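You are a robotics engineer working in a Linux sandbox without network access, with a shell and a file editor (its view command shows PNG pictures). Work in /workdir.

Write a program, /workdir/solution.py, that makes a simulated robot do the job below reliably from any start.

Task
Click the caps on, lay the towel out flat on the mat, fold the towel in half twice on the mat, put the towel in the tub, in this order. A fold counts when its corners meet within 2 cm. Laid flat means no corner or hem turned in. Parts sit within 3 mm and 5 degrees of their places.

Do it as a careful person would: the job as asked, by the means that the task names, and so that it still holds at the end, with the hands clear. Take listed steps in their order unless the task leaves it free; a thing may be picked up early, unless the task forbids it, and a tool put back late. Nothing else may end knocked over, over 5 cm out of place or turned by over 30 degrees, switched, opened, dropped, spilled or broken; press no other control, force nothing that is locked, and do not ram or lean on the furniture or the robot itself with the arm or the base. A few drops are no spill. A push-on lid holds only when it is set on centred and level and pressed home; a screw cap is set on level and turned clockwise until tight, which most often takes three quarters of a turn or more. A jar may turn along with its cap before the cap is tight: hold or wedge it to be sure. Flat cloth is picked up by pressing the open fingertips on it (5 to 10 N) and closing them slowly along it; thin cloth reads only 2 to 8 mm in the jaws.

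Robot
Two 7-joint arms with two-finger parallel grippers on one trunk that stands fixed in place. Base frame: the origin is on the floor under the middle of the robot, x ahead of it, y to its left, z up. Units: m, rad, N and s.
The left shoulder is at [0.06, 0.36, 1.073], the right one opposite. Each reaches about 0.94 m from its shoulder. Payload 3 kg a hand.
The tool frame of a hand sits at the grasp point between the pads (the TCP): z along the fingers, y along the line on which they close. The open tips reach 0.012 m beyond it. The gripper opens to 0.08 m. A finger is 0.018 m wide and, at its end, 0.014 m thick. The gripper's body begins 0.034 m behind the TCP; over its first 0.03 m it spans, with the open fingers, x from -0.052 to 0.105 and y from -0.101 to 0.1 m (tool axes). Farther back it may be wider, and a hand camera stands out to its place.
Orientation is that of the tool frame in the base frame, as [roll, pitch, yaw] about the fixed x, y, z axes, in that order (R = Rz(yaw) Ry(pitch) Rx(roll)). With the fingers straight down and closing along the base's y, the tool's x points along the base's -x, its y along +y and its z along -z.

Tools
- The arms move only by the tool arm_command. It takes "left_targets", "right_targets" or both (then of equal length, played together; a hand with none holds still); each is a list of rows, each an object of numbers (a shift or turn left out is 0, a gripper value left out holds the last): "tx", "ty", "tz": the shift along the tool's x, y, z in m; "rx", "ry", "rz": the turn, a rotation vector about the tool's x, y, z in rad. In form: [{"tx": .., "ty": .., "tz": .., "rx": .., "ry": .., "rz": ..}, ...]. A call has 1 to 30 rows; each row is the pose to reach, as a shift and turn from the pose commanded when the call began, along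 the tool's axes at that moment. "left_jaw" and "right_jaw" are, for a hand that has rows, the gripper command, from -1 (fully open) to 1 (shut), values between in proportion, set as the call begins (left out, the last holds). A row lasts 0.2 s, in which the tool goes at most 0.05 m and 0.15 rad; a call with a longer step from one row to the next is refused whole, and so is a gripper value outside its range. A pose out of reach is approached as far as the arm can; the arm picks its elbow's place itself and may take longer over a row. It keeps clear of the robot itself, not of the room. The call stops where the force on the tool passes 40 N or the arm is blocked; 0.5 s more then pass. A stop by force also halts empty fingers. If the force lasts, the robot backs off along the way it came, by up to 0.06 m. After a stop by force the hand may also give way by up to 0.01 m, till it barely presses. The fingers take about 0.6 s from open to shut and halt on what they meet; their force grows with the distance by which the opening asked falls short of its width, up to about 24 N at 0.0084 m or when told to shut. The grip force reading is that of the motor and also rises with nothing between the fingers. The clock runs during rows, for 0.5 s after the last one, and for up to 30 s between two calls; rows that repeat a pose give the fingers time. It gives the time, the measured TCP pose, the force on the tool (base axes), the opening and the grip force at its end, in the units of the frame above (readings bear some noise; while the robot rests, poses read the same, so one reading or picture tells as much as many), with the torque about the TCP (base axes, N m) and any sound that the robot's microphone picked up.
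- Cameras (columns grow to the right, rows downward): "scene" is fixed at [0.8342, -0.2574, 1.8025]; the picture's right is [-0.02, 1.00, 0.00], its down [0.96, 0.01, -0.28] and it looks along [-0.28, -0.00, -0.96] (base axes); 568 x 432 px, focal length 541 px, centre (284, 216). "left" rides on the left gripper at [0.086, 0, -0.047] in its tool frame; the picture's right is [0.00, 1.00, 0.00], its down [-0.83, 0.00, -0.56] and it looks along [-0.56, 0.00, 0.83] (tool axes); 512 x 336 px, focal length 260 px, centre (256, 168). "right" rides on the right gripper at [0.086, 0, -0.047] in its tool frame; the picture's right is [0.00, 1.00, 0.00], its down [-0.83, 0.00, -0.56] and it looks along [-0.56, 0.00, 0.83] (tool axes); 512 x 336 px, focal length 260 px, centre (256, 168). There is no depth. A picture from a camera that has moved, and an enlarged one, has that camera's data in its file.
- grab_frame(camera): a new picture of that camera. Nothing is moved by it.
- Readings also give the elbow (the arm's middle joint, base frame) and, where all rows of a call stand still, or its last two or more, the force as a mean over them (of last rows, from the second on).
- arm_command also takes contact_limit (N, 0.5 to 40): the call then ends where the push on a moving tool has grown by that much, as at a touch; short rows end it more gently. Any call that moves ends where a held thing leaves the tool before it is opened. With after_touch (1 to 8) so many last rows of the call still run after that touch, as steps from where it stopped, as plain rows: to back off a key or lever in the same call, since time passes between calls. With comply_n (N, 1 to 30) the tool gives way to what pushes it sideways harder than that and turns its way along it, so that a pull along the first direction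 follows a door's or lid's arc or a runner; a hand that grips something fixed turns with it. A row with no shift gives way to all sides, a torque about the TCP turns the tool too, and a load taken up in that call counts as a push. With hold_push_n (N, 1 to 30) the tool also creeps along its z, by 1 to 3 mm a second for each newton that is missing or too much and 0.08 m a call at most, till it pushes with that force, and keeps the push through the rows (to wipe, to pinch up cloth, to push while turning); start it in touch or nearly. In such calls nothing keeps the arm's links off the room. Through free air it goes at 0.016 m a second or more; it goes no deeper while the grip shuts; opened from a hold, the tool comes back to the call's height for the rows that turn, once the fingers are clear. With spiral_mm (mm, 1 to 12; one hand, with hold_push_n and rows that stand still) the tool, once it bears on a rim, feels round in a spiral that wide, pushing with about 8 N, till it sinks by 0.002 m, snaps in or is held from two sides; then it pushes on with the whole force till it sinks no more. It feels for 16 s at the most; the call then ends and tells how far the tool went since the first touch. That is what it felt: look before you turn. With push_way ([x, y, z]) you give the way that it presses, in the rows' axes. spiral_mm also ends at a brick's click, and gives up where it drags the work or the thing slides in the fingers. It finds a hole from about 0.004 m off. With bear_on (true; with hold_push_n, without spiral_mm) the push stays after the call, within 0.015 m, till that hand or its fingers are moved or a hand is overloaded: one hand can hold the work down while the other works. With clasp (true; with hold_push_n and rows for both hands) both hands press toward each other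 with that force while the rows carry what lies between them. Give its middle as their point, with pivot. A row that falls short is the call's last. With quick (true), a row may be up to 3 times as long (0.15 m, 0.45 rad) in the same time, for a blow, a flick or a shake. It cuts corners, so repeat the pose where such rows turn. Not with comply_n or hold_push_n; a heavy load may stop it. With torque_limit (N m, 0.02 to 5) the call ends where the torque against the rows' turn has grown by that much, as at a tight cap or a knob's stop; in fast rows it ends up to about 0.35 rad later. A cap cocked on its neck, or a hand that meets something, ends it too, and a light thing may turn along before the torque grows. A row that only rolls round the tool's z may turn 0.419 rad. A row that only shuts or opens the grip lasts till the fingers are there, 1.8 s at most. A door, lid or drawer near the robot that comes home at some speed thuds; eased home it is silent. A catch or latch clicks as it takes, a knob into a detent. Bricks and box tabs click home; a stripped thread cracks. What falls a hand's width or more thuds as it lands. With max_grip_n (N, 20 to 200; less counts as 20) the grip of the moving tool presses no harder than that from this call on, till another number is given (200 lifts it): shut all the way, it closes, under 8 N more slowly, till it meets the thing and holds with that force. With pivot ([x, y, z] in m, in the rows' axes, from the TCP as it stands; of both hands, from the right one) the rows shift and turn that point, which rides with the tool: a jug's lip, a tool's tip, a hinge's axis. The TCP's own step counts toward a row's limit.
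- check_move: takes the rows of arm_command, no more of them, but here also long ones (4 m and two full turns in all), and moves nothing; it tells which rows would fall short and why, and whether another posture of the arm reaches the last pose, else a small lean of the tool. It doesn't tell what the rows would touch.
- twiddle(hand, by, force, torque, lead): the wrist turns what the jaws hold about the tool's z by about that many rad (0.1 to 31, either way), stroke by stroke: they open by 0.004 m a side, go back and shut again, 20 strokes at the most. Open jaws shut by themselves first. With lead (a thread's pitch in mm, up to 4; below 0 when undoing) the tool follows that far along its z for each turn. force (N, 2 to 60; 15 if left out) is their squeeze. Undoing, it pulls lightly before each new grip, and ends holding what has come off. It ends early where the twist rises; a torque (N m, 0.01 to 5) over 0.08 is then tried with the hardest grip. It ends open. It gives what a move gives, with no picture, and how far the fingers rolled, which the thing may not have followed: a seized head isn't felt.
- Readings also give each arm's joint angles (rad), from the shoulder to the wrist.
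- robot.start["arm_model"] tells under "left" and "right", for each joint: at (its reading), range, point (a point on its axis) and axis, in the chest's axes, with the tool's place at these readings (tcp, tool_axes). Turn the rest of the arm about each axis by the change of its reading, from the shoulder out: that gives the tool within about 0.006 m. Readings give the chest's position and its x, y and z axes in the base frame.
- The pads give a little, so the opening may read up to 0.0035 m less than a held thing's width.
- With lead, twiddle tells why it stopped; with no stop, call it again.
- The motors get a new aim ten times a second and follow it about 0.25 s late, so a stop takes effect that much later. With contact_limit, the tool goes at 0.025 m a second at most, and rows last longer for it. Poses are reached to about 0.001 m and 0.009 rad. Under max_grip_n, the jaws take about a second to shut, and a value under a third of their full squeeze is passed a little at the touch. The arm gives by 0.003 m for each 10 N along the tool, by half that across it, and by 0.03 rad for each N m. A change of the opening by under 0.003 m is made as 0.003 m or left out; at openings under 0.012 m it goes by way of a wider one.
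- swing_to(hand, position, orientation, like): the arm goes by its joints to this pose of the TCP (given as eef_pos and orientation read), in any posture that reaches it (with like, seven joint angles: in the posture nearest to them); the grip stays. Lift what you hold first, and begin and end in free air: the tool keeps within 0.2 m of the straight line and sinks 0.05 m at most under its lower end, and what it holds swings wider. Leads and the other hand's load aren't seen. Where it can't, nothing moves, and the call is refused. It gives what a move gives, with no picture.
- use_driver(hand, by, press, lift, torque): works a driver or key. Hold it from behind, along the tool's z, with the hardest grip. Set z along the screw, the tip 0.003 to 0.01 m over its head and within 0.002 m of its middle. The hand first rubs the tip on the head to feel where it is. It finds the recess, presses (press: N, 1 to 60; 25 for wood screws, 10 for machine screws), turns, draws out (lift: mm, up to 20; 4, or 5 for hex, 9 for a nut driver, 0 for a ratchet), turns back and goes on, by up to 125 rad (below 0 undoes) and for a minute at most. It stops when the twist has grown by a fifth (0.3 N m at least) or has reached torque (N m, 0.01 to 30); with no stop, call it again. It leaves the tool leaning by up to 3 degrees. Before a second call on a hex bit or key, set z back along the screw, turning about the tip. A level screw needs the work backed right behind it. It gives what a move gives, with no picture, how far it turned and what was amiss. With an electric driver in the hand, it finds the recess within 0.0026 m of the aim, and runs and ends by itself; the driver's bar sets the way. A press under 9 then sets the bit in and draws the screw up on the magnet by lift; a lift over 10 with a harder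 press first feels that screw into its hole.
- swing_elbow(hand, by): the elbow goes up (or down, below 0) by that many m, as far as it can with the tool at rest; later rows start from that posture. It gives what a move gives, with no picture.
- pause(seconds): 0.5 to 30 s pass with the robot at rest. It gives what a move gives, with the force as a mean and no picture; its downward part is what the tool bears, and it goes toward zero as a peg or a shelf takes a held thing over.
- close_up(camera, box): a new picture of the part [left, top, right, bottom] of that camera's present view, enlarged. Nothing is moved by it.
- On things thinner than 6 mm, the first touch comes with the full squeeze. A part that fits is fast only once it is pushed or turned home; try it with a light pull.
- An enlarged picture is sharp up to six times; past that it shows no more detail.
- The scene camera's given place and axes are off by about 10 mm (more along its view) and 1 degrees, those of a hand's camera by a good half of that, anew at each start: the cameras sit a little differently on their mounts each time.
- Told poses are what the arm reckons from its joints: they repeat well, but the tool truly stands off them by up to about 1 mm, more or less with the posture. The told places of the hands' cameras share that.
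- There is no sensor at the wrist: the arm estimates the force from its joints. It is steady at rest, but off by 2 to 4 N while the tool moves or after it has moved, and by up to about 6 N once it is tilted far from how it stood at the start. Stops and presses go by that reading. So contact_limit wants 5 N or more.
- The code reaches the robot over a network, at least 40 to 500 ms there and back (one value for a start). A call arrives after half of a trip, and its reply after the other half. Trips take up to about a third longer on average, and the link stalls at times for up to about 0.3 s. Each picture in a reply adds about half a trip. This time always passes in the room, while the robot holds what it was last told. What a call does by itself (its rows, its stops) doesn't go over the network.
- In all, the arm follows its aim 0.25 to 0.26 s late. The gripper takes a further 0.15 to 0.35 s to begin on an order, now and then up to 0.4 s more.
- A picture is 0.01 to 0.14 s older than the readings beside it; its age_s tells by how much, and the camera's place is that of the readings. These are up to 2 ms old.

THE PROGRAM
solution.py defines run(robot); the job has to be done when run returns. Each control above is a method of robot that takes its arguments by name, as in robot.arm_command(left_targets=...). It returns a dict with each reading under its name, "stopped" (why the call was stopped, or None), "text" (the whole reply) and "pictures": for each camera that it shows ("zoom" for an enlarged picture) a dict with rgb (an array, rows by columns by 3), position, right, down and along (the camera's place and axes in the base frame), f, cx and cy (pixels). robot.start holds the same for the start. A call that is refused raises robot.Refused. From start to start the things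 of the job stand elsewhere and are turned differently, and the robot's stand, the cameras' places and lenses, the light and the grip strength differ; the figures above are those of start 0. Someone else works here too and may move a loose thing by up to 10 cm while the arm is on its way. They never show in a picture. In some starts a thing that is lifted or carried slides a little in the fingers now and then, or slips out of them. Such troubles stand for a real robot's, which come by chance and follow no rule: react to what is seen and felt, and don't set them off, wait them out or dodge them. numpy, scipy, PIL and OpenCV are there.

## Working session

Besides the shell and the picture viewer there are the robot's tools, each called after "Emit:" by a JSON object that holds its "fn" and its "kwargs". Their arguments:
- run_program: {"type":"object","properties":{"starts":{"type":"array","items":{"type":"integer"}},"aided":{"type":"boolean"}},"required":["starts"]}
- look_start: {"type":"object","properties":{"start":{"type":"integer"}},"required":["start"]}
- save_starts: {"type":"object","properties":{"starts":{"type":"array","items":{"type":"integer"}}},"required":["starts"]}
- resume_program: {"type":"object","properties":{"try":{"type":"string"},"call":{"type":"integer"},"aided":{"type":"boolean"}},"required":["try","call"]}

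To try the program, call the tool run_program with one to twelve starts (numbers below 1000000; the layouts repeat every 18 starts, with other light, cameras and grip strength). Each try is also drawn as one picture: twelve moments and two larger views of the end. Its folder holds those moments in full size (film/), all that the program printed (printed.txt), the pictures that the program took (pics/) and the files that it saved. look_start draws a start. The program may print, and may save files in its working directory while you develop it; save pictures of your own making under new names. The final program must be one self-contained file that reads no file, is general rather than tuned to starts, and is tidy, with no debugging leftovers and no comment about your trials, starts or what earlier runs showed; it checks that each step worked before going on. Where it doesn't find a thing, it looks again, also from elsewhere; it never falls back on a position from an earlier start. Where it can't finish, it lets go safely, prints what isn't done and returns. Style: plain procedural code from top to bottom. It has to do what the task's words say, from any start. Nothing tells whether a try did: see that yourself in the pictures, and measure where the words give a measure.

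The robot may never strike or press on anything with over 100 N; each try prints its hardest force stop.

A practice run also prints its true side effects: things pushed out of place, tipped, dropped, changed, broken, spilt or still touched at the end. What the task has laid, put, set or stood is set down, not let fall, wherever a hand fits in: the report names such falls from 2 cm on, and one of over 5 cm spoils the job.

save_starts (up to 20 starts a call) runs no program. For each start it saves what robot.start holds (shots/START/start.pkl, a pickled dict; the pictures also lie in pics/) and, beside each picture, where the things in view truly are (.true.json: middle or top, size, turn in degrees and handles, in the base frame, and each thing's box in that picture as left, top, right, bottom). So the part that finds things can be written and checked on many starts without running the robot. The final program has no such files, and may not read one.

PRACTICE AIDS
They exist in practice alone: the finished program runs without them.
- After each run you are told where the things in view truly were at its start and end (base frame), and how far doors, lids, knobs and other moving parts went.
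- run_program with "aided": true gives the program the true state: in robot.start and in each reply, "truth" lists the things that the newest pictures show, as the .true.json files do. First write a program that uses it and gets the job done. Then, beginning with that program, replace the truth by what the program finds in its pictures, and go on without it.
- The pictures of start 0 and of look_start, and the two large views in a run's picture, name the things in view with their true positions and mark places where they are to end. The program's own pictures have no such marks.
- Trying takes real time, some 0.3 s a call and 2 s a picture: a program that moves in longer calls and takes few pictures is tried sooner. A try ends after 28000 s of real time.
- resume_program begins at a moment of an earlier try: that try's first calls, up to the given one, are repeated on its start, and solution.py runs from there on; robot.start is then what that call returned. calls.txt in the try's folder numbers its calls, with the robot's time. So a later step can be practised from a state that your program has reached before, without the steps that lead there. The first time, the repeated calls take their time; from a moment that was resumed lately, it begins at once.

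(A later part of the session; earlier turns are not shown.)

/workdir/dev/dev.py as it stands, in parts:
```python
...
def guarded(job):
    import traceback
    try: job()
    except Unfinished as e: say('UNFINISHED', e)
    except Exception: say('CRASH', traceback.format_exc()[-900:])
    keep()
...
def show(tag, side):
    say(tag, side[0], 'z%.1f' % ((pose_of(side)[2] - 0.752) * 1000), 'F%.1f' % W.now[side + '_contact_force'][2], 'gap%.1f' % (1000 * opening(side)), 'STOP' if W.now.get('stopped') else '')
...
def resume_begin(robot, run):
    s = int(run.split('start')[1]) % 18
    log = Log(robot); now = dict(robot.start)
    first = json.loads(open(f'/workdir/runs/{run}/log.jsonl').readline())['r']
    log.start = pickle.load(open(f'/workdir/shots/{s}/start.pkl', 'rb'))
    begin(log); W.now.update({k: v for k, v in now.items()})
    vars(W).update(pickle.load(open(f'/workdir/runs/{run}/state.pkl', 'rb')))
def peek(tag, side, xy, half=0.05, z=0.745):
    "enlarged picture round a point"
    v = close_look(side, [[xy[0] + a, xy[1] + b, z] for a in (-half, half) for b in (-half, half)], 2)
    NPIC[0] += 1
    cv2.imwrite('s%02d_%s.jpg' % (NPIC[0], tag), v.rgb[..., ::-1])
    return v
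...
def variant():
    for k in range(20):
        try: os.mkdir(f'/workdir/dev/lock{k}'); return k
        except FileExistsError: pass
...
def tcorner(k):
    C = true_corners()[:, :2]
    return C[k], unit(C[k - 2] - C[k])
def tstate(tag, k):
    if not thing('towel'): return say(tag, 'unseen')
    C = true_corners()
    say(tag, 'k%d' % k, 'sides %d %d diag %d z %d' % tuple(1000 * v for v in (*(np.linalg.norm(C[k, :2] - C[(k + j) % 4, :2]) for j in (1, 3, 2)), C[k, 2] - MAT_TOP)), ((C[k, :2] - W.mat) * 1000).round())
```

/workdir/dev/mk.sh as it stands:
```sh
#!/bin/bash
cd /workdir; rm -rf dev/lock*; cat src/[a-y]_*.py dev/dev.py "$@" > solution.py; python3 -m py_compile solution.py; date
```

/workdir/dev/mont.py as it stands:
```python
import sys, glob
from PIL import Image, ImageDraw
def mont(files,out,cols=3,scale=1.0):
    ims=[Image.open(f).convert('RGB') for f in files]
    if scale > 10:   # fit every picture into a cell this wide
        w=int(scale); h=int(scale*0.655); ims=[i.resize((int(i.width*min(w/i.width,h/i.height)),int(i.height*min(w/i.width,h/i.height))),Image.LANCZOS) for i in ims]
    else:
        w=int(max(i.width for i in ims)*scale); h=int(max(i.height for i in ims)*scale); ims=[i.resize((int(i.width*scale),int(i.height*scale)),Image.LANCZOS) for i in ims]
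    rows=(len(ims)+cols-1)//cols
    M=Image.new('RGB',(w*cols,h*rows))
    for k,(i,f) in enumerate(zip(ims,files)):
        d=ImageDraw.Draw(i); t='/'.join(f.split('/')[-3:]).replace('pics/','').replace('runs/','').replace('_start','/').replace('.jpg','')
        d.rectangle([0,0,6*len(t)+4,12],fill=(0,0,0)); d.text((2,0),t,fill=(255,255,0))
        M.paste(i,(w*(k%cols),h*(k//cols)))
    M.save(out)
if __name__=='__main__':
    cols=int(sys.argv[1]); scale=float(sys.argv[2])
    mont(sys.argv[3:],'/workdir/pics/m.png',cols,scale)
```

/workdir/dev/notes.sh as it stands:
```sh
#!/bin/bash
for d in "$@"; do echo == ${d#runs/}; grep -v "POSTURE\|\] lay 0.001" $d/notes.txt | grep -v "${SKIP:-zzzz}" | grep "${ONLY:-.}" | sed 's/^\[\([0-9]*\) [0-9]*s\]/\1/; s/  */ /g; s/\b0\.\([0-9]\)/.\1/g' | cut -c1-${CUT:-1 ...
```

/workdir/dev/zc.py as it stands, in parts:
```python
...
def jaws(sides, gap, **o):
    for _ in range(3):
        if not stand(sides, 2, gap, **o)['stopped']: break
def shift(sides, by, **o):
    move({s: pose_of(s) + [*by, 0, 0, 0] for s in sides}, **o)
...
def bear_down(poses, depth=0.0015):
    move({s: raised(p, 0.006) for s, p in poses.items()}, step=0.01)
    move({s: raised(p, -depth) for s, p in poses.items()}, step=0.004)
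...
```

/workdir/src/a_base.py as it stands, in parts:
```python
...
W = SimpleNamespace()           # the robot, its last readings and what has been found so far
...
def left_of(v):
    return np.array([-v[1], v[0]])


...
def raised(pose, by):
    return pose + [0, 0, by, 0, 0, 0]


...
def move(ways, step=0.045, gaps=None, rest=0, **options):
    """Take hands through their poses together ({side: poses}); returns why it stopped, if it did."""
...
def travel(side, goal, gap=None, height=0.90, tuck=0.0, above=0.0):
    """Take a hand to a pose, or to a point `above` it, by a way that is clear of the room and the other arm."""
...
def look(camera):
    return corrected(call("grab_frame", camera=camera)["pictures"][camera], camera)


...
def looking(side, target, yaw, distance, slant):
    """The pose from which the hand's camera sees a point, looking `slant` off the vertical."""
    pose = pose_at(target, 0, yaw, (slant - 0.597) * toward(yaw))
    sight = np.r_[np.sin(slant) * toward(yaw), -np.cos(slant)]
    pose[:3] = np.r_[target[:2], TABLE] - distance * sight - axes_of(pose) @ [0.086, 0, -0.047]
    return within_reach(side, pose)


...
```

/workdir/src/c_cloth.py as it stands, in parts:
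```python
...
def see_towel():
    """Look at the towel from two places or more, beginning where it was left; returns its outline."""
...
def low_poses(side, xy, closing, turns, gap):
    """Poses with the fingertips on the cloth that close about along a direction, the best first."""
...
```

View /workdir/pics/m.png

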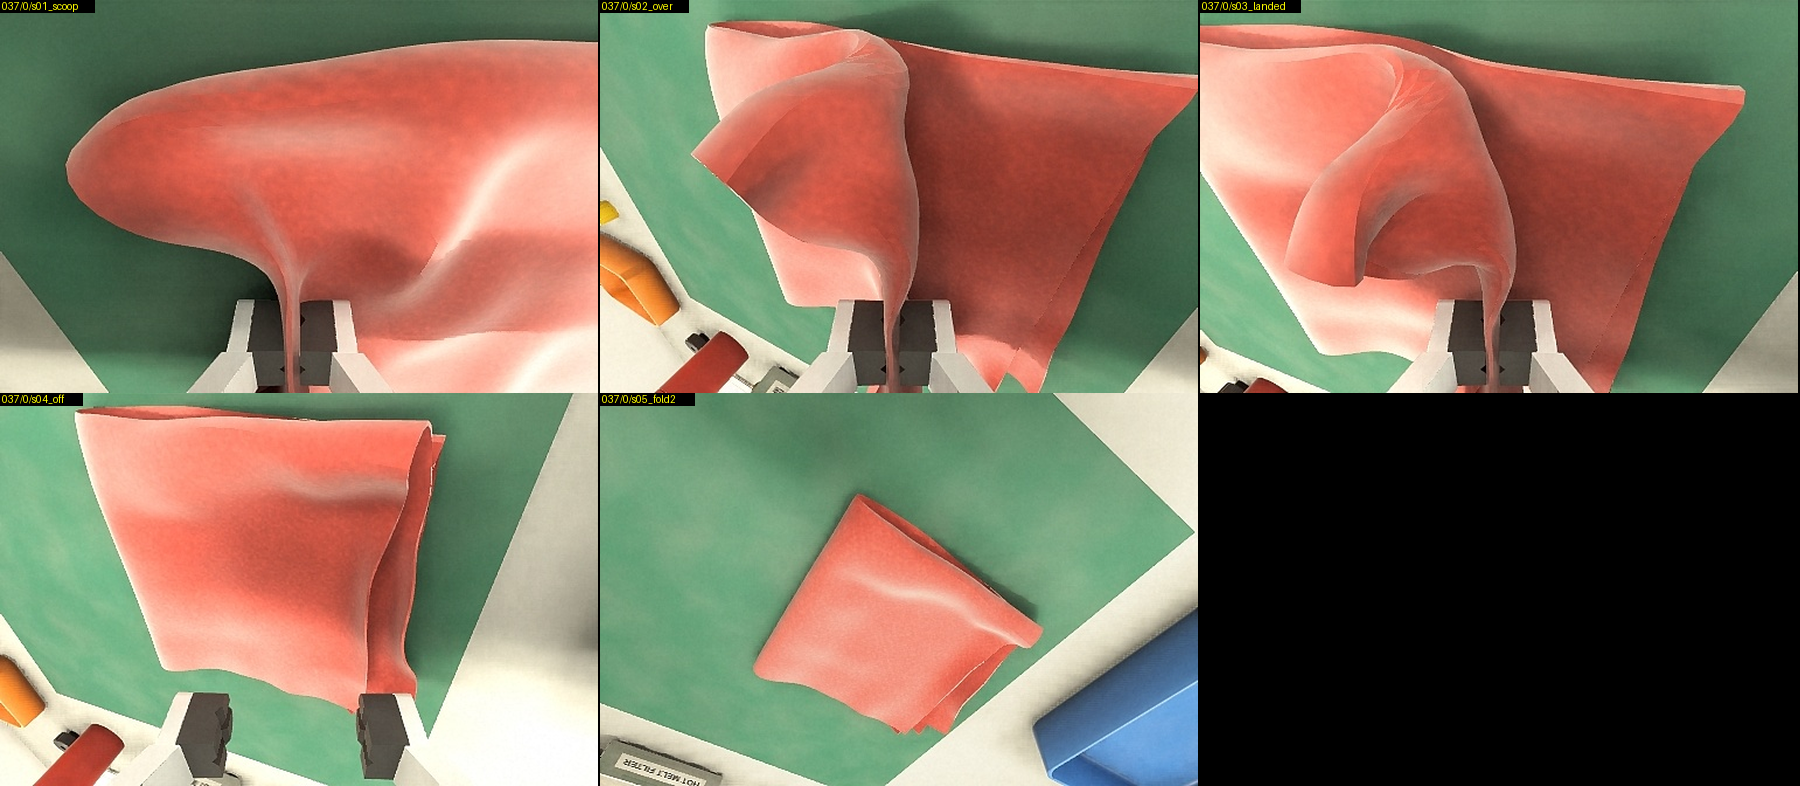

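```bash
cd /workdir; cat dev/y2.py dev/y3.py; ls runs | sed 's/_start.*//' | uniq -c | tail -28 | tr '\n' ' '
```

```text
def touch(pose, n=7):
    move({'right': raised(pose, -0.01)}, step=0.003, contact_limit=5)
    z = pose_of('right')[2]; f = W.now['right_contact_force'][2]
    move({'right': raised(pose_of('right'), -0.0003 * n)}, rest=1); say('touch', z, f, pose_of('right')[2], W.now['right_contact_force'])
def test(tag, xy, yaw, gap, spread=True, lift=0.05, n=8, slow=False):
    yaw = in_yaw_range('right', xy, yaw)
    pose = pose_at(xy, PINCH_Z, yaw)
    travel('right', raised(pose, 0.015), gap, 0.80)
    touch(pose, n)
    if slow:
        for g in np.arange(gap - 0.008, 0.012, -0.008): stand(['right'], 1, g, max_grip_n=20)
        peek(tag + '_half', 'right', xy, 0.04)
    stand(['right'], 3, 0.0, max_grip_n=20); show(tag, 'right')
    if not holds_cloth('right'):
        move({'right': raised(pose, 0.03)}); return
    move({'right': raised(pose, lift)}, step=0.03); peek(tag + '_up', 'right', xy, 0.045, 0.775); own('up')
    move({'right': raised(pose, 0.008)}, step=0.03)
    if spread:
        touch(pose, 4); stand(['right'], 3, gap)
    else: stand(['right'], 2, gap)
    move({'right': raised(pose, 0.045)}, step=0.03); peek(tag + '_after', 'right', xy, 0.05); own()
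def stroke(tag, points, yaw, n, at):
    pose = pose_at(points[0], PINCH_Z, in_yaw_range('right', points[0], yaw))
    travel('right', raised(pose, 0.025), 0.0, 0.80)
    if n: touch(pose, n); z = pose_of('right')[2] - 0.0003 * n
    else: z = PINCH_Z + 0.002; move({'right': raised(pose, 0.002)}, step=0.01)
    if len(points) > 1:
        here = measured('right'); 
        move({'right': [pose_at(p, pose_of('right')[2], pose[3]) for p in points[1:]]}, step=0.008); show('slid', 'right')
    move({'right': raised(pose_of('right'), 0.045)}, step=0.03); peek(tag, 'right', at, 0.04); own(tag)
def run(robot):
    v = variant()
    resume_begin(robot, '014_start15')
    look('right'); C = true_corners()[:, :2]; mid = C.mean(0); own()
    C = np.array([[0.435, -0.521], [0.712, -0.48], [0.682, -0.196], [0.398, -0.24]])
    def on(a, b, s, d):
        e = unit(C[b] - C[a]); n = left_of(e) * np.sign(left_of(e) @ (mid - C[a]))
        return C[a] + s * e + d * n, heading(n)
    def corner(k):
        c = true_corners()[k, :2]; return c, unit(mid - c)
    if v == 0:
        c, i = corner(2); test('wide', c + 0.052 * i, heading(i) + np.pi / 2, 0.08)
        test('h80', *on(0, 3, 0.14, 0.010), 0.08, n=10)
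        test('h80slow', *on(2, 3, 0.15, 0.010), 0.08, n=8, slow=True)
        xy, yaw = on(0, 1, 0.13, 0.02); test('across', xy, yaw - np.pi / 2, 0.05)
        test('mid', mid, 0, 0.08, n=10)
        c, i = corner(2); test('wideoff', c + 0.03 * i, heading(i) + np.pi / 2, 0.07)
    else:
        c, i = corner(3); stroke('in3', [c - 0.012 * i, c + 0.02 * i], heading(i) - np.pi / 2, 6, c)
        stroke('out3', [c + 0.03 * i, c - 0.01 * i], heading(i) - np.pi / 2, 3, c)
        c, i = corner(1); stroke('brush1', [c + 0.025 * i, c - 0.03 * i], heading(i) + np.pi, 0, c)
        stroke('iron1', [c - 0.02 * i], heading(i) + np.pi, 12, c)
        c, i = corner(2); test('s25', c + 0.005 * i, heading(i) + np.pi / 2, 0.04)
        c, i = corner(2); test('s32', c + 0.012 * i, heading(i) + np.pi / 2, 0.04)
    outline = see_towel(W.mat); snap('end', W.view, outline); own()
    keep()
R = 'right'
def press_at(xy, i, n=6):
    pose = low_poses(R, xy, i, (0.0, 1.57, 0.8, -0.8), 0.0)[0]
    travel(R, pose, 0.0, 0.80, above=0.04); touch_down(R, pose, n); move({R: raised(pose, 0.045)})
def perp(k, d, g):
    tag = 'p%d_%d_%d' % (k, d * 1000, g * 1000)
    c, i = tcorner(k); tstate(tag + ' before', k)
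    pose = low_poses(R, c + d * i, left_of(i), (0.0,), 2 * g)[0]
    travel(R, pose, 2 * g, 0.80, above=0.025)
    touch_down(R, pose, 6)
    stand([R], 3, 0.0, hold_push_n=7, push_way=(-measured(R)[1][2]).tolist(), max_grip_n=20)
    show(tag, R); peek(tag + '_in', R, c + d * i, 0.035)
    if holds_cloth(R):
        move({R: pose + [*(0.06 * i), 0.12, 0, 0, 0]}, rest=2); peek(tag + '_up', R, c + (d + 0.06) * i, 0.035, 0.86); tstate('up', k)
        move({R: pose + [*(-0.005 * i), 0.003, 0, 0, 0]}, step=0.03)
    stand([R], 2, 0.04); move({R: raised(pose, 0.045)}, step=0.03)
    peek(tag + '_off', R, c + d * i, 0.04); tstate('off', k)
    c, i = tcorner(k)
    press_at(c + d * i, left_of(i)); peek(tag + '_pr', R, c + d * i, 0.04); tstate('pressed', k)
def untuck(k, start, length, n, across):
    tag = 'u_%d_%d_%d_%d' % (start * 1000, length * 1000, n, across)
    c, i = tcorner(k); tstate(tag + ' before', k)
    pose = low_poses(R, c + start * i, left_of(i) if across else i, (0.0,), 0.0)[0]
    travel(R, pose, 0.0, 0.80, above=0.04); peek(tag + '_0', R, c, 0.04)
    touch_down(R, pose, n); here = pose_of(R)
    move({R: here + [*(length * i), -0.0003 * n, 0, 0, 0]}, step=0.006); show('slid', R)
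    move({R: raised(pose, 0.045)}); peek(tag + '_1', R, c + 0.02 * i, 0.05); tstate('stroked', k)
    c, i = tcorner(k)
    press_at(c + 0.02 * i, i); peek(tag + '_2', R, c + 0.02 * i, 0.05); tstate('pressed', k)
def run(robot):
    v = variant()
    quick_begin(robot, 0); true_things()
    replay('019_start0', [1, *range(8, 21), *range(29, 58)])
    W.view = look(R); snap('flat', W.view); own('v%d' % v)
    P = [(d, min(d + e, 0.04)) for d in (0.015, 0.022, 0.03) for e in (-0.004, 0.004, 0.012)] + [(0.038, 0.04), (0.01, 0.02), (0.022, 0.026)]
    U = [(s, l, n, a) for s in (-0.018, -0.005, 0.008) for l, n, a in ((0.03, 6, 0), (0.05, 6, 0), (0.04, 3, 1), (0.04, 12, 1))]
    for job in (lambda: perp(1, *P[v]), lambda: perp(2, *P[(v + 5) % 12]), lambda: untuck(3, *U[v])):
        try: job()
        except IndexError: say('no pose')
    keep()
      6 013       6 014       1 015       1 016       1 017       1 018       6 019      12 020       8 021      12 022       1 023       1 024       1 025       1 026       1 027       1 028       1 029       1 030       1 031       1 032       1 033       1 034       1 035       1 036       1 037       1 038       1 039       1 040 
```

```bash
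cd /workdir; for d in runs/020_start* runs/021_start*; do grep -E "\] p[0-9]_|\] off|\] pressed|\] u_|\] stroked" $d/notes.txt | sed 's/^\[[0-9]* [0-9]*s\] //; s/\[.*\]//; s/ k[0-9] sides/:/; s/before//; s/diag/d/' | tr '\n' '|' | sed 's/  */ /g' | cut -c1-460; echo; done | head -24
```

```text
p1_22_34 : 194 110 d 332 z 2 |p1_22_34 right gap 0.002 |off: 183 102 d 336 z 16 |pressed: 177 97 d 334 z 3 |p2_10_20 : 248 177 d 95 z 7 |p2_10_20 right gap 0.0075 |off: 190 182 d 100 z 4 |pressed: 190 182 d 100 z 3 |u_-5_50_6_0 : 201 190 d 294 z 6 |stroked: 159 158 d 253 z 1 |pressed: 161 159 d 254 z 1 |

p1_15_27 : 272 294 d 394 z 1 |p1_15_27 right gap 0.0024 |off: 271 278 d 389 z 1 |pressed: 272 290 d 398 z 1 |p2_30_34 : 273 272 d 392 z 1 |p2_30_34 right gap 0.0036 |off: 260 262 d 394 z 30 |pressed: 262 262 d 396 z 5 |u_-18_40_3_1 : 287 262 d 386 z 1 |stroked: 276 254 d 372 z 1 |pressed: 276 255 d 373 z 1 |

p1_30_34 : 82 112 d 209 z 1 |p1_30_34 right gap 0.0023 |off: 65 78 d 169 z 2 |pressed: 65 78 d 165 z 1 |p2_15_11 : 223 65 d 143 z 5 |p2_15_11 right gap 0.0049 |off: 147 61 d 96 z 1 |pressed: 145 60 d 97 z 1 |u_-5_40_12_1 : 63 145 d 88 z 0 |stroked: 61 119 d 93 z 0 |pressed: 70 119 d 90 z 0 |

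p1_22_26 : 27 166 d 228 z 3 |p2_22_26 : 246 27 d 153 z 23 |p2_22_26 right gap 0.0084 |off: 257 12 d 45 z 4 |u_8_40_12_1 : 226 257 d 254 z 0 |stroked: 205 238 d 235 z 0 |pressed: 217 250 d 247 z 0 |

p1_22_18 : 217 129 d 304 z 1 |p2_30_40 : 247 217 d 92 z 3 |p2_30_40 right gap 0.0026 |off: 176 217 d 71 z 2 |pressed: 180 219 d 72 z 1 |u_-18_40_12_1 : 174 180 d 272 z 7 |stroked: 174 182 d 269 z 1 |pressed: 174 182 d 269 z 1 |

p1_22_26 : 219 138 d 294 z 1 |p1_22_26 right gap 0.0036 |off: 198 109 d 291 z 1 |pressed: 190 101 d 289 z 1 |p2_38_40 : 238 190 d 89 z 1 |p2_38_40 right gap 0.0022 |off: 151 187 d 74 z 1 |pressed: 154 187 d 72 z 1 |u_-5_30_6_0 : 184 154 d 235 z 1 |stroked: 181 156 d 225 z 1 |pressed: 188 163 d 230 z 1 |

p1_15_11 : 99 294 d 359 z 1 |p1_15_11 right gap 0.0 |off: 99 294 d 360 z 1 |pressed: 99 294 d 360 z 1 |p2_22_34 : 261 99 d 239 z 5 |p2_22_34 right gap 0.0 |off: 263 82 d 245 z 3 |pressed: 263 82 d 245 z 3 |u_-18_30_6_0 : 229 263 d 345 z 27 |stroked: 220 244 d 327 z 13 |pressed: 220 251 d 333 z 13 |

p1_10_20 : 109 278 d 341 z 1 |p1_10_20 right gap 0.0019 |off: 119 294 d 358 z 1 |pressed: 119 294 d 358 z 1 |p2_22_18 : 271 119 d 304 z 5 |p2_22_18 right gap 0.0 |off: 264 121 d 308 z 3 |pressed: 264 121 d 308 z 3 |u_8_40_3_1 : 232 264 d 340 z 28 |stroked: 222 252 d 324 z 19 |pressed: 222 255 d 326 z 17 |

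p1_15_19 : 124 289 d 387 z 1 |p1_15_19 right gap 0.0 |off: 123 292 d 388 z 1 |pressed: 124 291 d 388 z 1 |p2_30_26 : 267 124 d 243 z 3 |p2_30_26 right gap 0.0032 |off: 283 97 d 237 z 5 |pressed: 283 96 d 238 z 1 |u_-18_50_6_0 : 280 283 d 240 z 1 |stroked: 260 265 d 219 z 1 |pressed: 266 271 d 225 z 1 |

p1_38_40 : 89 266 d 339 z 1 |p2_15_27 : 262 89 d 264 z 18 |p2_15_27 right gap 0.0027 |off: 238 88 d 256 z 38 |pressed: 255 104 d 274 z 39 |u_8_50_6_0 : 277 255 d 246 z 1 |stroked: 228 189 d 100 z 1 |pressed: 228 173 d 107 z 1 |

p1_30_40 : 95 293 d 356 z 1 |p1_30_40 right gap 0.0027 |off: 90 288 d 353 z 20 |pressed: 94 291 d 357 z 1 |p2_15_19 : 265 94 d 251 z 17 |p2_15_19 right gap 0.003 |off: 218 46 d 255 z 45 |pressed: 209 59 d 257 z 25 |u_8_30_6_0 : 205 209 d 246 z 28 |stroked: 193 193 d 228 z 9 |pressed: 193 194 d 229 z 9 |

p1_30_26 : 103 295 d 355 z 1 |p1_30_26 right gap 0.0025 |off: 85 283 d 348 z 13 |pressed: 85 283 d 348 z 13 |p2_22_26 : 274 85 d 272 z 11 |p2_22_26 right gap 0.0023 |off: 284 95 d 275 z 3 |pressed: 284 95 d 275 z 2 |u_-5_40_3_1 : 267 284 d 210 z 1 |stroked: 259 272 d 198 z 1 |pressed: 265 275 d 202 z 1 |
```

```bash
cd /workdir; tail -12 runs/022_start9/notes.txt | cut -c1-140; python3 dev/mont.py 4 420 runs/022_start9/s*.jpg runs/022_start0/s0[3-8]*.jpg
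```

```text
[27 45s] true  (-35,161,2) (23,125,2) (60,229,33) (90,328,1) open 0.32
[35 60s] pinch X [  6. -13.] 0 lean0.0 l z2.2 F0.3 gap2.1 
[48 85s] SEEN 0.306 [0.3   0.116 0.335 0.079] [0.033 0.015 0.014 0.033] (144,328:4) (-38,41:1) (-59,149:0) (4,71:0) (20,249:0) (-59,76:0) (1
[48 85s] true  (-39,36,2) (64,257,1) (129,285,1) (-62,144,9) open 0.33
[48 85s] pair 0.253 0.298 T (0,<x=(-0.2,0.12) lean=0 back=T length=0.265>)
[56 100s] pinch R [ 1. -1.] 0 lean0.0 l z5.0 F6.8 gap4.5 
[65 113s] pinch X [ 2. -2.] 0 lean0.0 r z2.7 F1.0 gap2.4 
[69 120s] true hang 0.324 (-1,-176,325) (33,91,245) (2,170,300) (-54,22,165) open 0.18
[69 120s] lay 0.001 <x=(-0.2,0.12) lean=0 back=T length=0.265>
[102 168s] SEEN 0.184 [0.103 0.134 0.139 0.212] [0.004 0.011 0.073 0.01 ] (-9,289:0) (-147,363:0) (-179,324:0) (-186,351:0) (-182,266:0) (-1
[102 168s] true  (-10,289,15) (-178,341,6) (-174,309,6) (-147,259,11) open 0.2
[102 168s] UNFINISHED no part of the towel is within reach
```

View /workdir/pics/m.png

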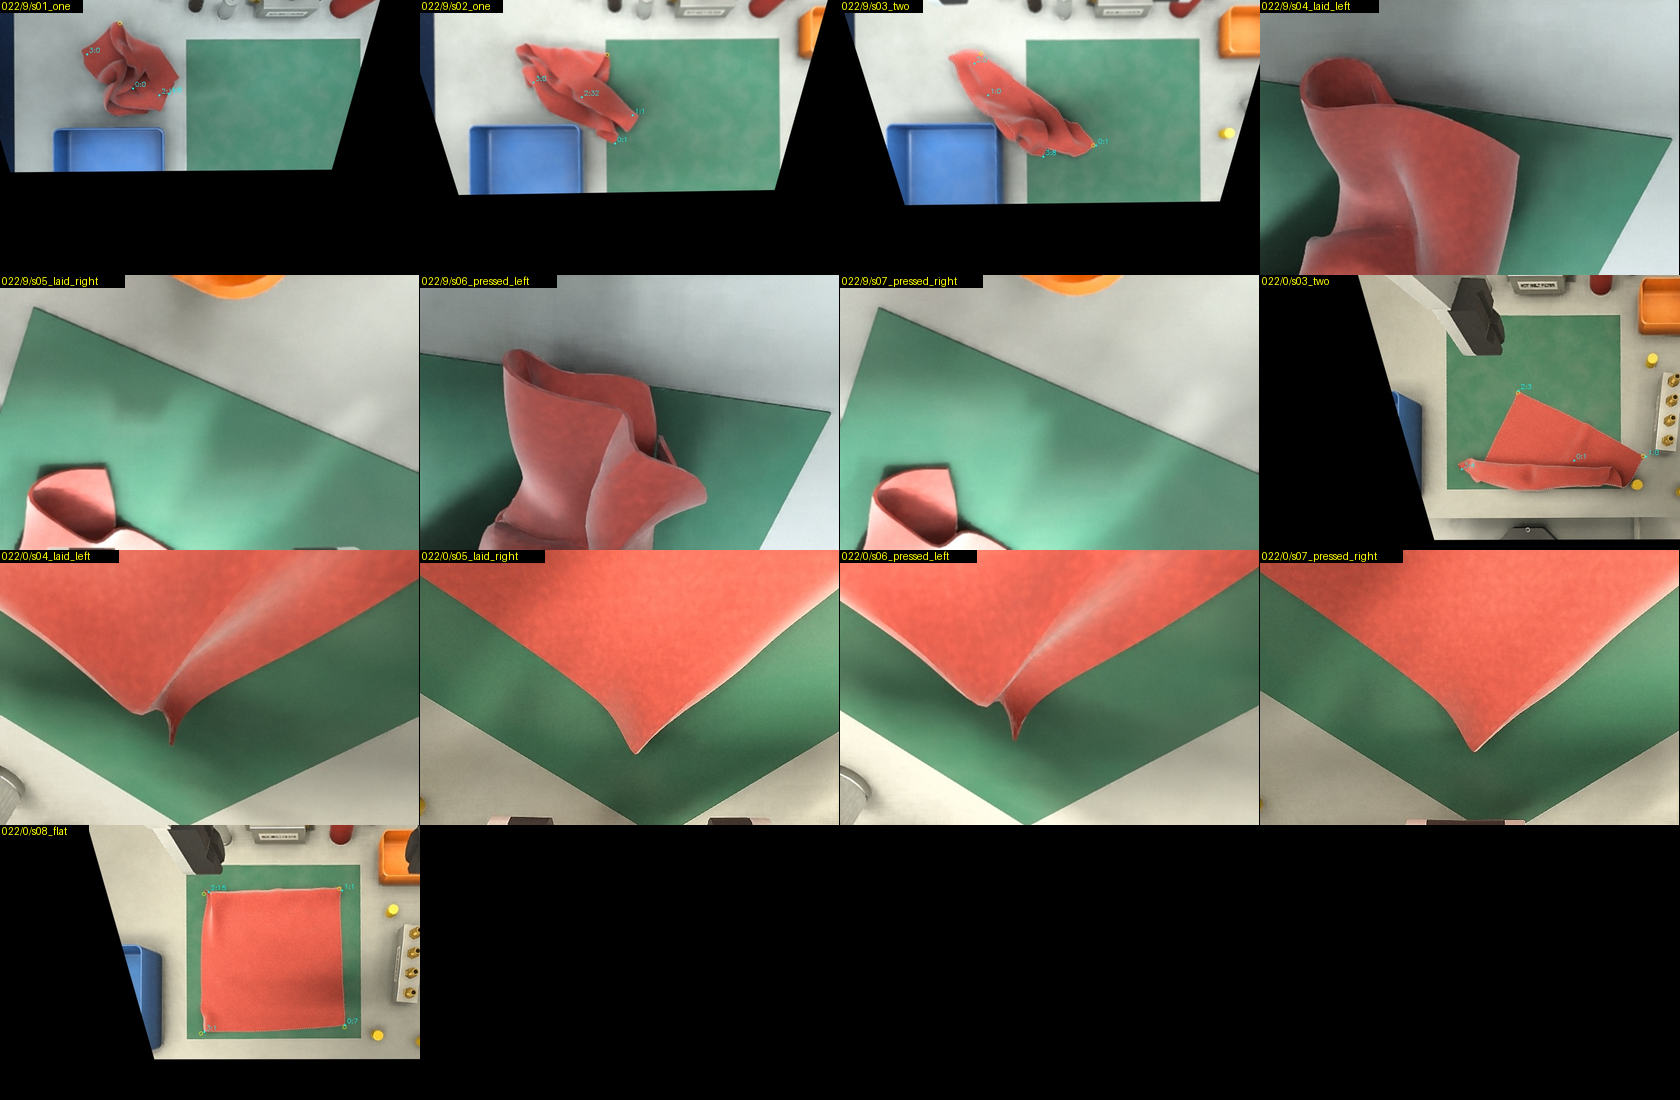

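```bash
cd /workdir; cat > dev/w1.py <<'E'
def job(v):
    R = 'right'; look(R); W.towel = W.mat; see_towel(); k = 2
    c, i = tcorner(k); tstate('before', k)
    def at(d, closing, side=0.0):
        return low_poses(R, c + d * i + side * left_of(i), closing, (0.0, 0.2, -0.2), 0.03)[0]
    def view(tag):
        peek(tag, R, c + 0.015 * i, 0.035); tstate(tag, k)
    if v == 0:
        for yaw in (0.0, -0.8, 0.8, 1.6):
            travel(R, looking(R, c, yaw, 0.17, 0.9), 0.08); peek('look', R, c + 0.015 * i, 0.035)
    p = at(0.02, left_of(i)); travel(R, p, 0.0, 0.84, 0, 0.04); view('over')
    if v == 0:
        for d in (0.004, 0.016, 0.03):
            p = at(d, left_of(i)); move({R: raised(p, 0.03)}); bear_down({R: p}, 0.002); show('down', R); move({R: raised(p, 0.04)}); view('press%d' % (d * 1000))
    if v == 1:
        for d in (0.035, 0.022):
            p = at(d, left_of(i)); move({R: raised(p, 0.03)}, gaps={R: 0.0}); bear_down({R: p}, 0.001); show('down', R); jaws([R], 0.025); move({R: raised(p, 0.04)}); view('open%d' % (d * 1000))
    if v == 2:
        p = at(0.05, left_of(i)); move({R: raised(p, 0.03)}); bear_down({R: p}, -0.001); show('down', R)
        move({R: p + [*(-0.07 * i), 0.001, 0, 0, 0]}, step=0.008); shift([R], [0, 0, 0.04]); view('plough')
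def run(robot):
    v = variant()
    resume_begin(robot, '022_start0')
    guarded(lambda: job(v))
E
dev/mk.sh dev/zc.py dev/w1.py
```

```text
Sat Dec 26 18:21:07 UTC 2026
```

Emit:
{"fn": "resume_program", "kwargs": {"try": "022_start0", "call": 106, "aided": true}}

```text
start 0: the program ran to its end; ended at 223 s after 41 calls; force stops 0; side effects: none; picture: runs/041_start0/film.png
truly, at the start (base frame, m): glue manifold middle [0.608, -0.524, 0.763], turned 174.0 degrees; yellow port cap middle [0.719, -0.497, 0.749], turned -79.0 degrees; yellow port cap middle [0.585, -0.6, 0.749], turned -129.0 degrees; yellow port cap middle [0.468, -0.465, 0.749], turned 120.0 degrees; yellow port cap middle [0.453, -0.558, 0.749], turned -37.0 degrees; towel middle [0.77, 0.027, 0.756], its own corners [[0.745, 0.028, 0.741], [0.714, -0.04, 0.756], [0.729, 0.003, 0.777], [0.832, 0.138, 0.741]], 28% lying open; mat top [0.64, -0.255, 0.741], turned -90.0 degrees; tub middle [0.54, 0.07, 0.765], turned -90.0 degrees; burnt screen middle [0.89, -0.095, 0.765], turned -90.0 degrees; new screen middle [0.875, -0.155, 0.765], turned -90.0 degrees; screen retainer middle [0.92, -0.035, 0.745], turned -90.0 degrees
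truly, at the end (base frame, m): glue manifold middle [0.608, -0.524, 0.763], turned 174.0 degrees; yellow port cap middle [0.719, -0.497, 0.749], turned -79.0 degrees; yellow port cap middle [0.585, -0.6, 0.749], turned -129.0 degrees; yellow port cap middle [0.468, -0.465, 0.749], turned 120.0 degrees; yellow port cap middle [0.453, -0.558, 0.749], turned -37.0 degrees; towel middle [0.625, -0.252, 0.743], its own corners [[0.489, -0.4, 0.748], [0.765, -0.394, 0.742], [0.765, -0.108, 0.75], [0.475, -0.112, 0.742]], 97% lying open; mat top [0.64, -0.255, 0.741], turned -90.0 degrees; tub top [0.54, 0.073, 0.744], turned -91.0 degrees; new screen middle [0.875, -0.155, 0.765], turned -90.0 degrees; burnt screen middle [0.89, -0.095, 0.765], turned -90.0 degrees; glue filter base middle [0.895, -0.27, 0.803], turned -90.0 degrees; screen retainer middle [0.92, -0.035, 0.745], turned -90.0 degrees; test record slip middle [0.475, 0.34, 0.881], its own corners [[0.425, 0.374, 0.88], [0.425, 0.306, 0.881], [0.525, 0.306, 0.88], [0.525, 0.374, 0.88]], 100% lying open; rubber stamp middle [0.59, 0.355, 0.918], turned -90.0 degrees; test record slip middle [0.479, 0.412, 0.881], its own corners [[0.429, 0.446, 0.88], [0.429, 0.378, 0.88], [0.529, 0.378, 0.88], [0.529, 0.446, 0.88]], 100% lying open; filter bell middle [0.885, -0.395, 0.777], turned -90.0 degrees
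truly, parts that move: bronze bush slides from 0 (shut) to 10 (open) mm: 0 at the start, 0 to 0 on the way, 0 at the end
```

Emit:
{"fn": "resume_program", "kwargs": {"try": "022_start0", "call": 106, "aided": true}}

```text
start 0: the program ran to its end; ended at 206 s after 22 calls; force stops 1, the hardest at 40 N; side effects: none; picture: runs/042_start0/film.png
truly, at the start (base frame, m): glue manifold middle [0.608, -0.524, 0.763], turned 174.0 degrees; yellow port cap middle [0.719, -0.497, 0.749], turned -79.0 degrees; yellow port cap middle [0.585, -0.6, 0.749], turned -129.0 degrees; yellow port cap middle [0.468, -0.465, 0.749], turned 120.0 degrees; yellow port cap middle [0.453, -0.558, 0.749], turned -37.0 degrees; towel middle [0.77, 0.027, 0.756], its own corners [[0.745, 0.028, 0.741], [0.714, -0.04, 0.756], [0.729, 0.003, 0.777], [0.832, 0.138, 0.741]], 28% lying open; mat top [0.64, -0.255, 0.741], turned -90.0 degrees; tub middle [0.54, 0.07, 0.765], turned -90.0 degrees; burnt screen middle [0.89, -0.095, 0.765], turned -90.0 degrees; new screen middle [0.875, -0.155, 0.765], turned -90.0 degrees; screen retainer middle [0.92, -0.035, 0.745], turned -90.0 degrees
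truly, at the end (base frame, m): glue manifold middle [0.608, -0.524, 0.763], turned 174.0 degrees; yellow port cap middle [0.719, -0.497, 0.749], turned -79.0 degrees; yellow port cap middle [0.585, -0.6, 0.749], turned -129.0 degrees; yellow port cap middle [0.468, -0.465, 0.749], turned 120.0 degrees; yellow port cap middle [0.453, -0.558, 0.749], turned -37.0 degrees; towel middle [0.626, -0.252, 0.743], its own corners [[0.489, -0.4, 0.748], [0.765, -0.394, 0.742], [0.762, -0.111, 0.756], [0.475, -0.112, 0.742]], 97% lying open; mat top [0.64, -0.255, 0.741], turned -90.0 degrees; tub top [0.54, 0.073, 0.744], turned -91.0 degrees; new screen middle [0.875, -0.155, 0.765], turned -90.0 degrees; burnt screen middle [0.89, -0.095, 0.765], turned -90.0 degrees; glue filter base middle [0.895, -0.27, 0.803], turned -90.0 degrees; screen retainer middle [0.92, -0.035, 0.745], turned -90.0 degrees; test record slip middle [0.475, 0.34, 0.881], its own corners [[0.425, 0.374, 0.88], [0.425, 0.306, 0.881], [0.525, 0.306, 0.88], [0.525, 0.374, 0.88]], 100% lying open; rubber stamp middle [0.59, 0.355, 0.918], turned -90.0 degrees; test record slip middle [0.479, 0.412, 0.881], its own corners [[0.429, 0.446, 0.88], [0.429, 0.378, 0.88], [0.529, 0.378, 0.88], [0.529, 0.446, 0.88]], 100% lying open; filter bell middle [0.885, -0.395, 0.777], turned -90.0 degrees
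truly, parts that move: bronze bush slides from 0 (shut) to 10 (open) mm: 0 at the start, 0 to 0 on the way, 0 at the end
```

Emit:
{"fn": "resume_program", "kwargs": {"try": "022_start0", "call": 106, "aided": true}}

```text
start 0: the program ran to its end; ended at 197 s after 16 calls; force stops 0; side effects: none; picture: runs/043_start0/film.png
truly, at the start (base frame, m): glue manifold middle [0.608, -0.524, 0.763], turned 174.0 degrees; yellow port cap middle [0.719, -0.497, 0.749], turned -79.0 degrees; yellow port cap middle [0.585, -0.6, 0.749], turned -129.0 degrees; yellow port cap middle [0.468, -0.465, 0.749], turned 120.0 degrees; yellow port cap middle [0.453, -0.558, 0.749], turned -37.0 degrees; towel middle [0.77, 0.027, 0.756], its own corners [[0.745, 0.028, 0.741], [0.714, -0.04, 0.756], [0.729, 0.003, 0.777], [0.832, 0.138, 0.741]], 28% lying open; mat top [0.64, -0.255, 0.741], turned -90.0 degrees; tub middle [0.54, 0.07, 0.765], turned -90.0 degrees; burnt screen middle [0.89, -0.095, 0.765], turned -90.0 degrees; new screen middle [0.875, -0.155, 0.765], turned -90.0 degrees; screen retainer middle [0.92, -0.035, 0.745], turned -90.0 degrees
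truly, at the end (base frame, m): glue manifold middle [0.608, -0.524, 0.763], turned 174.0 degrees; yellow port cap middle [0.719, -0.497, 0.749], turned -79.0 degrees; yellow port cap middle [0.585, -0.6, 0.749], turned -129.0 degrees; yellow port cap middle [0.468, -0.465, 0.749], turned 120.0 degrees; yellow port cap middle [0.453, -0.558, 0.749], turned -37.0 degrees; towel middle [0.627, -0.251, 0.742], its own corners [[0.489, -0.4, 0.748], [0.765, -0.394, 0.742], [0.769, -0.099, 0.75], [0.475, -0.112, 0.742]], 98% lying open; mat top [0.64, -0.255, 0.741], turned -90.0 degrees; tub top [0.54, 0.073, 0.744], turned -91.0 degrees; new screen middle [0.875, -0.155, 0.765], turned -90.0 degrees; burnt screen middle [0.89, -0.095, 0.765], turned -90.0 degrees; screen retainer middle [0.92, -0.035, 0.745], turned -90.0 degrees; glue filter base middle [0.895, -0.27, 0.803], turned -90.0 degrees; test record slip middle [0.475, 0.34, 0.881], its own corners [[0.425, 0.374, 0.88], [0.425, 0.306, 0.881], [0.525, 0.306, 0.88], [0.525, 0.374, 0.88]], 100% lying open; rubber stamp middle [0.59, 0.355, 0.918], turned -90.0 degrees; test record slip middle [0.479, 0.412, 0.881], its own corners [[0.429, 0.446, 0.88], [0.429, 0.378, 0.88], [0.529, 0.378, 0.88], [0.529, 0.446, 0.88]], 100% lying open; tub middle [0.54, 0.073, 0.765], turned -91.0 degrees
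truly, parts that move: bronze bush slides from 0 (shut) to 10 (open) mm: 0 at the start, 0 to 0 on the way, 0 at the end
```

```bash
cd /workdir; dev/notes.sh runs/04[123]*; python3 dev/mont.py 5 340 runs/04[123]*/s*.jpg
```

```text
== 041_start0
7 before k2 sides 287 273 diag 390 z 15 [122. 133.]
26 over k2 sides 287 273 diag 390 z 15 [122. 133.]
29 down r z2.7 F11.9 gap0.3 
31 press4 k2 sides 289 284 diag 399 z 9 [124. 144.]
34 down r z2.9 F5.8 gap0.3 
36 press16 k2 sides 289 285 diag 400 z 9 [124. 145.]
39 down r z3.0 F3.9 gap0.3 
41 press30 k2 sides 290 286 diag 401 z 9 [125. 146.]
== 042_start0
7 before k2 sides 287 273 diag 390 z 15 [122. 133.]
10 over k2 sides 287 273 diag 390 z 15 [122. 133.]
13 ODD row 3 (right hand): the force on the tool passed its limit at 40 
13 down r z2.8 F5.0 gap0.3 STOP
16 open35 k2 sides 288 282 diag 397 z 16 [123. 142.]
19 down r z3.1 F3.7 gap0.0 
22 open22 k2 sides 287 283 diag 397 z 15 [122. 143.]
== 043_start0
7 before k2 sides 287 273 diag 390 z 15 [122. 133.]
10 over k2 sides 287 273 diag 390 z 15 [122. 133.]
13 down r z3.3 F0.0 gap0.3 
16 plough k2 sides 294 295 diag 411 z 9 [129. 155.]
```

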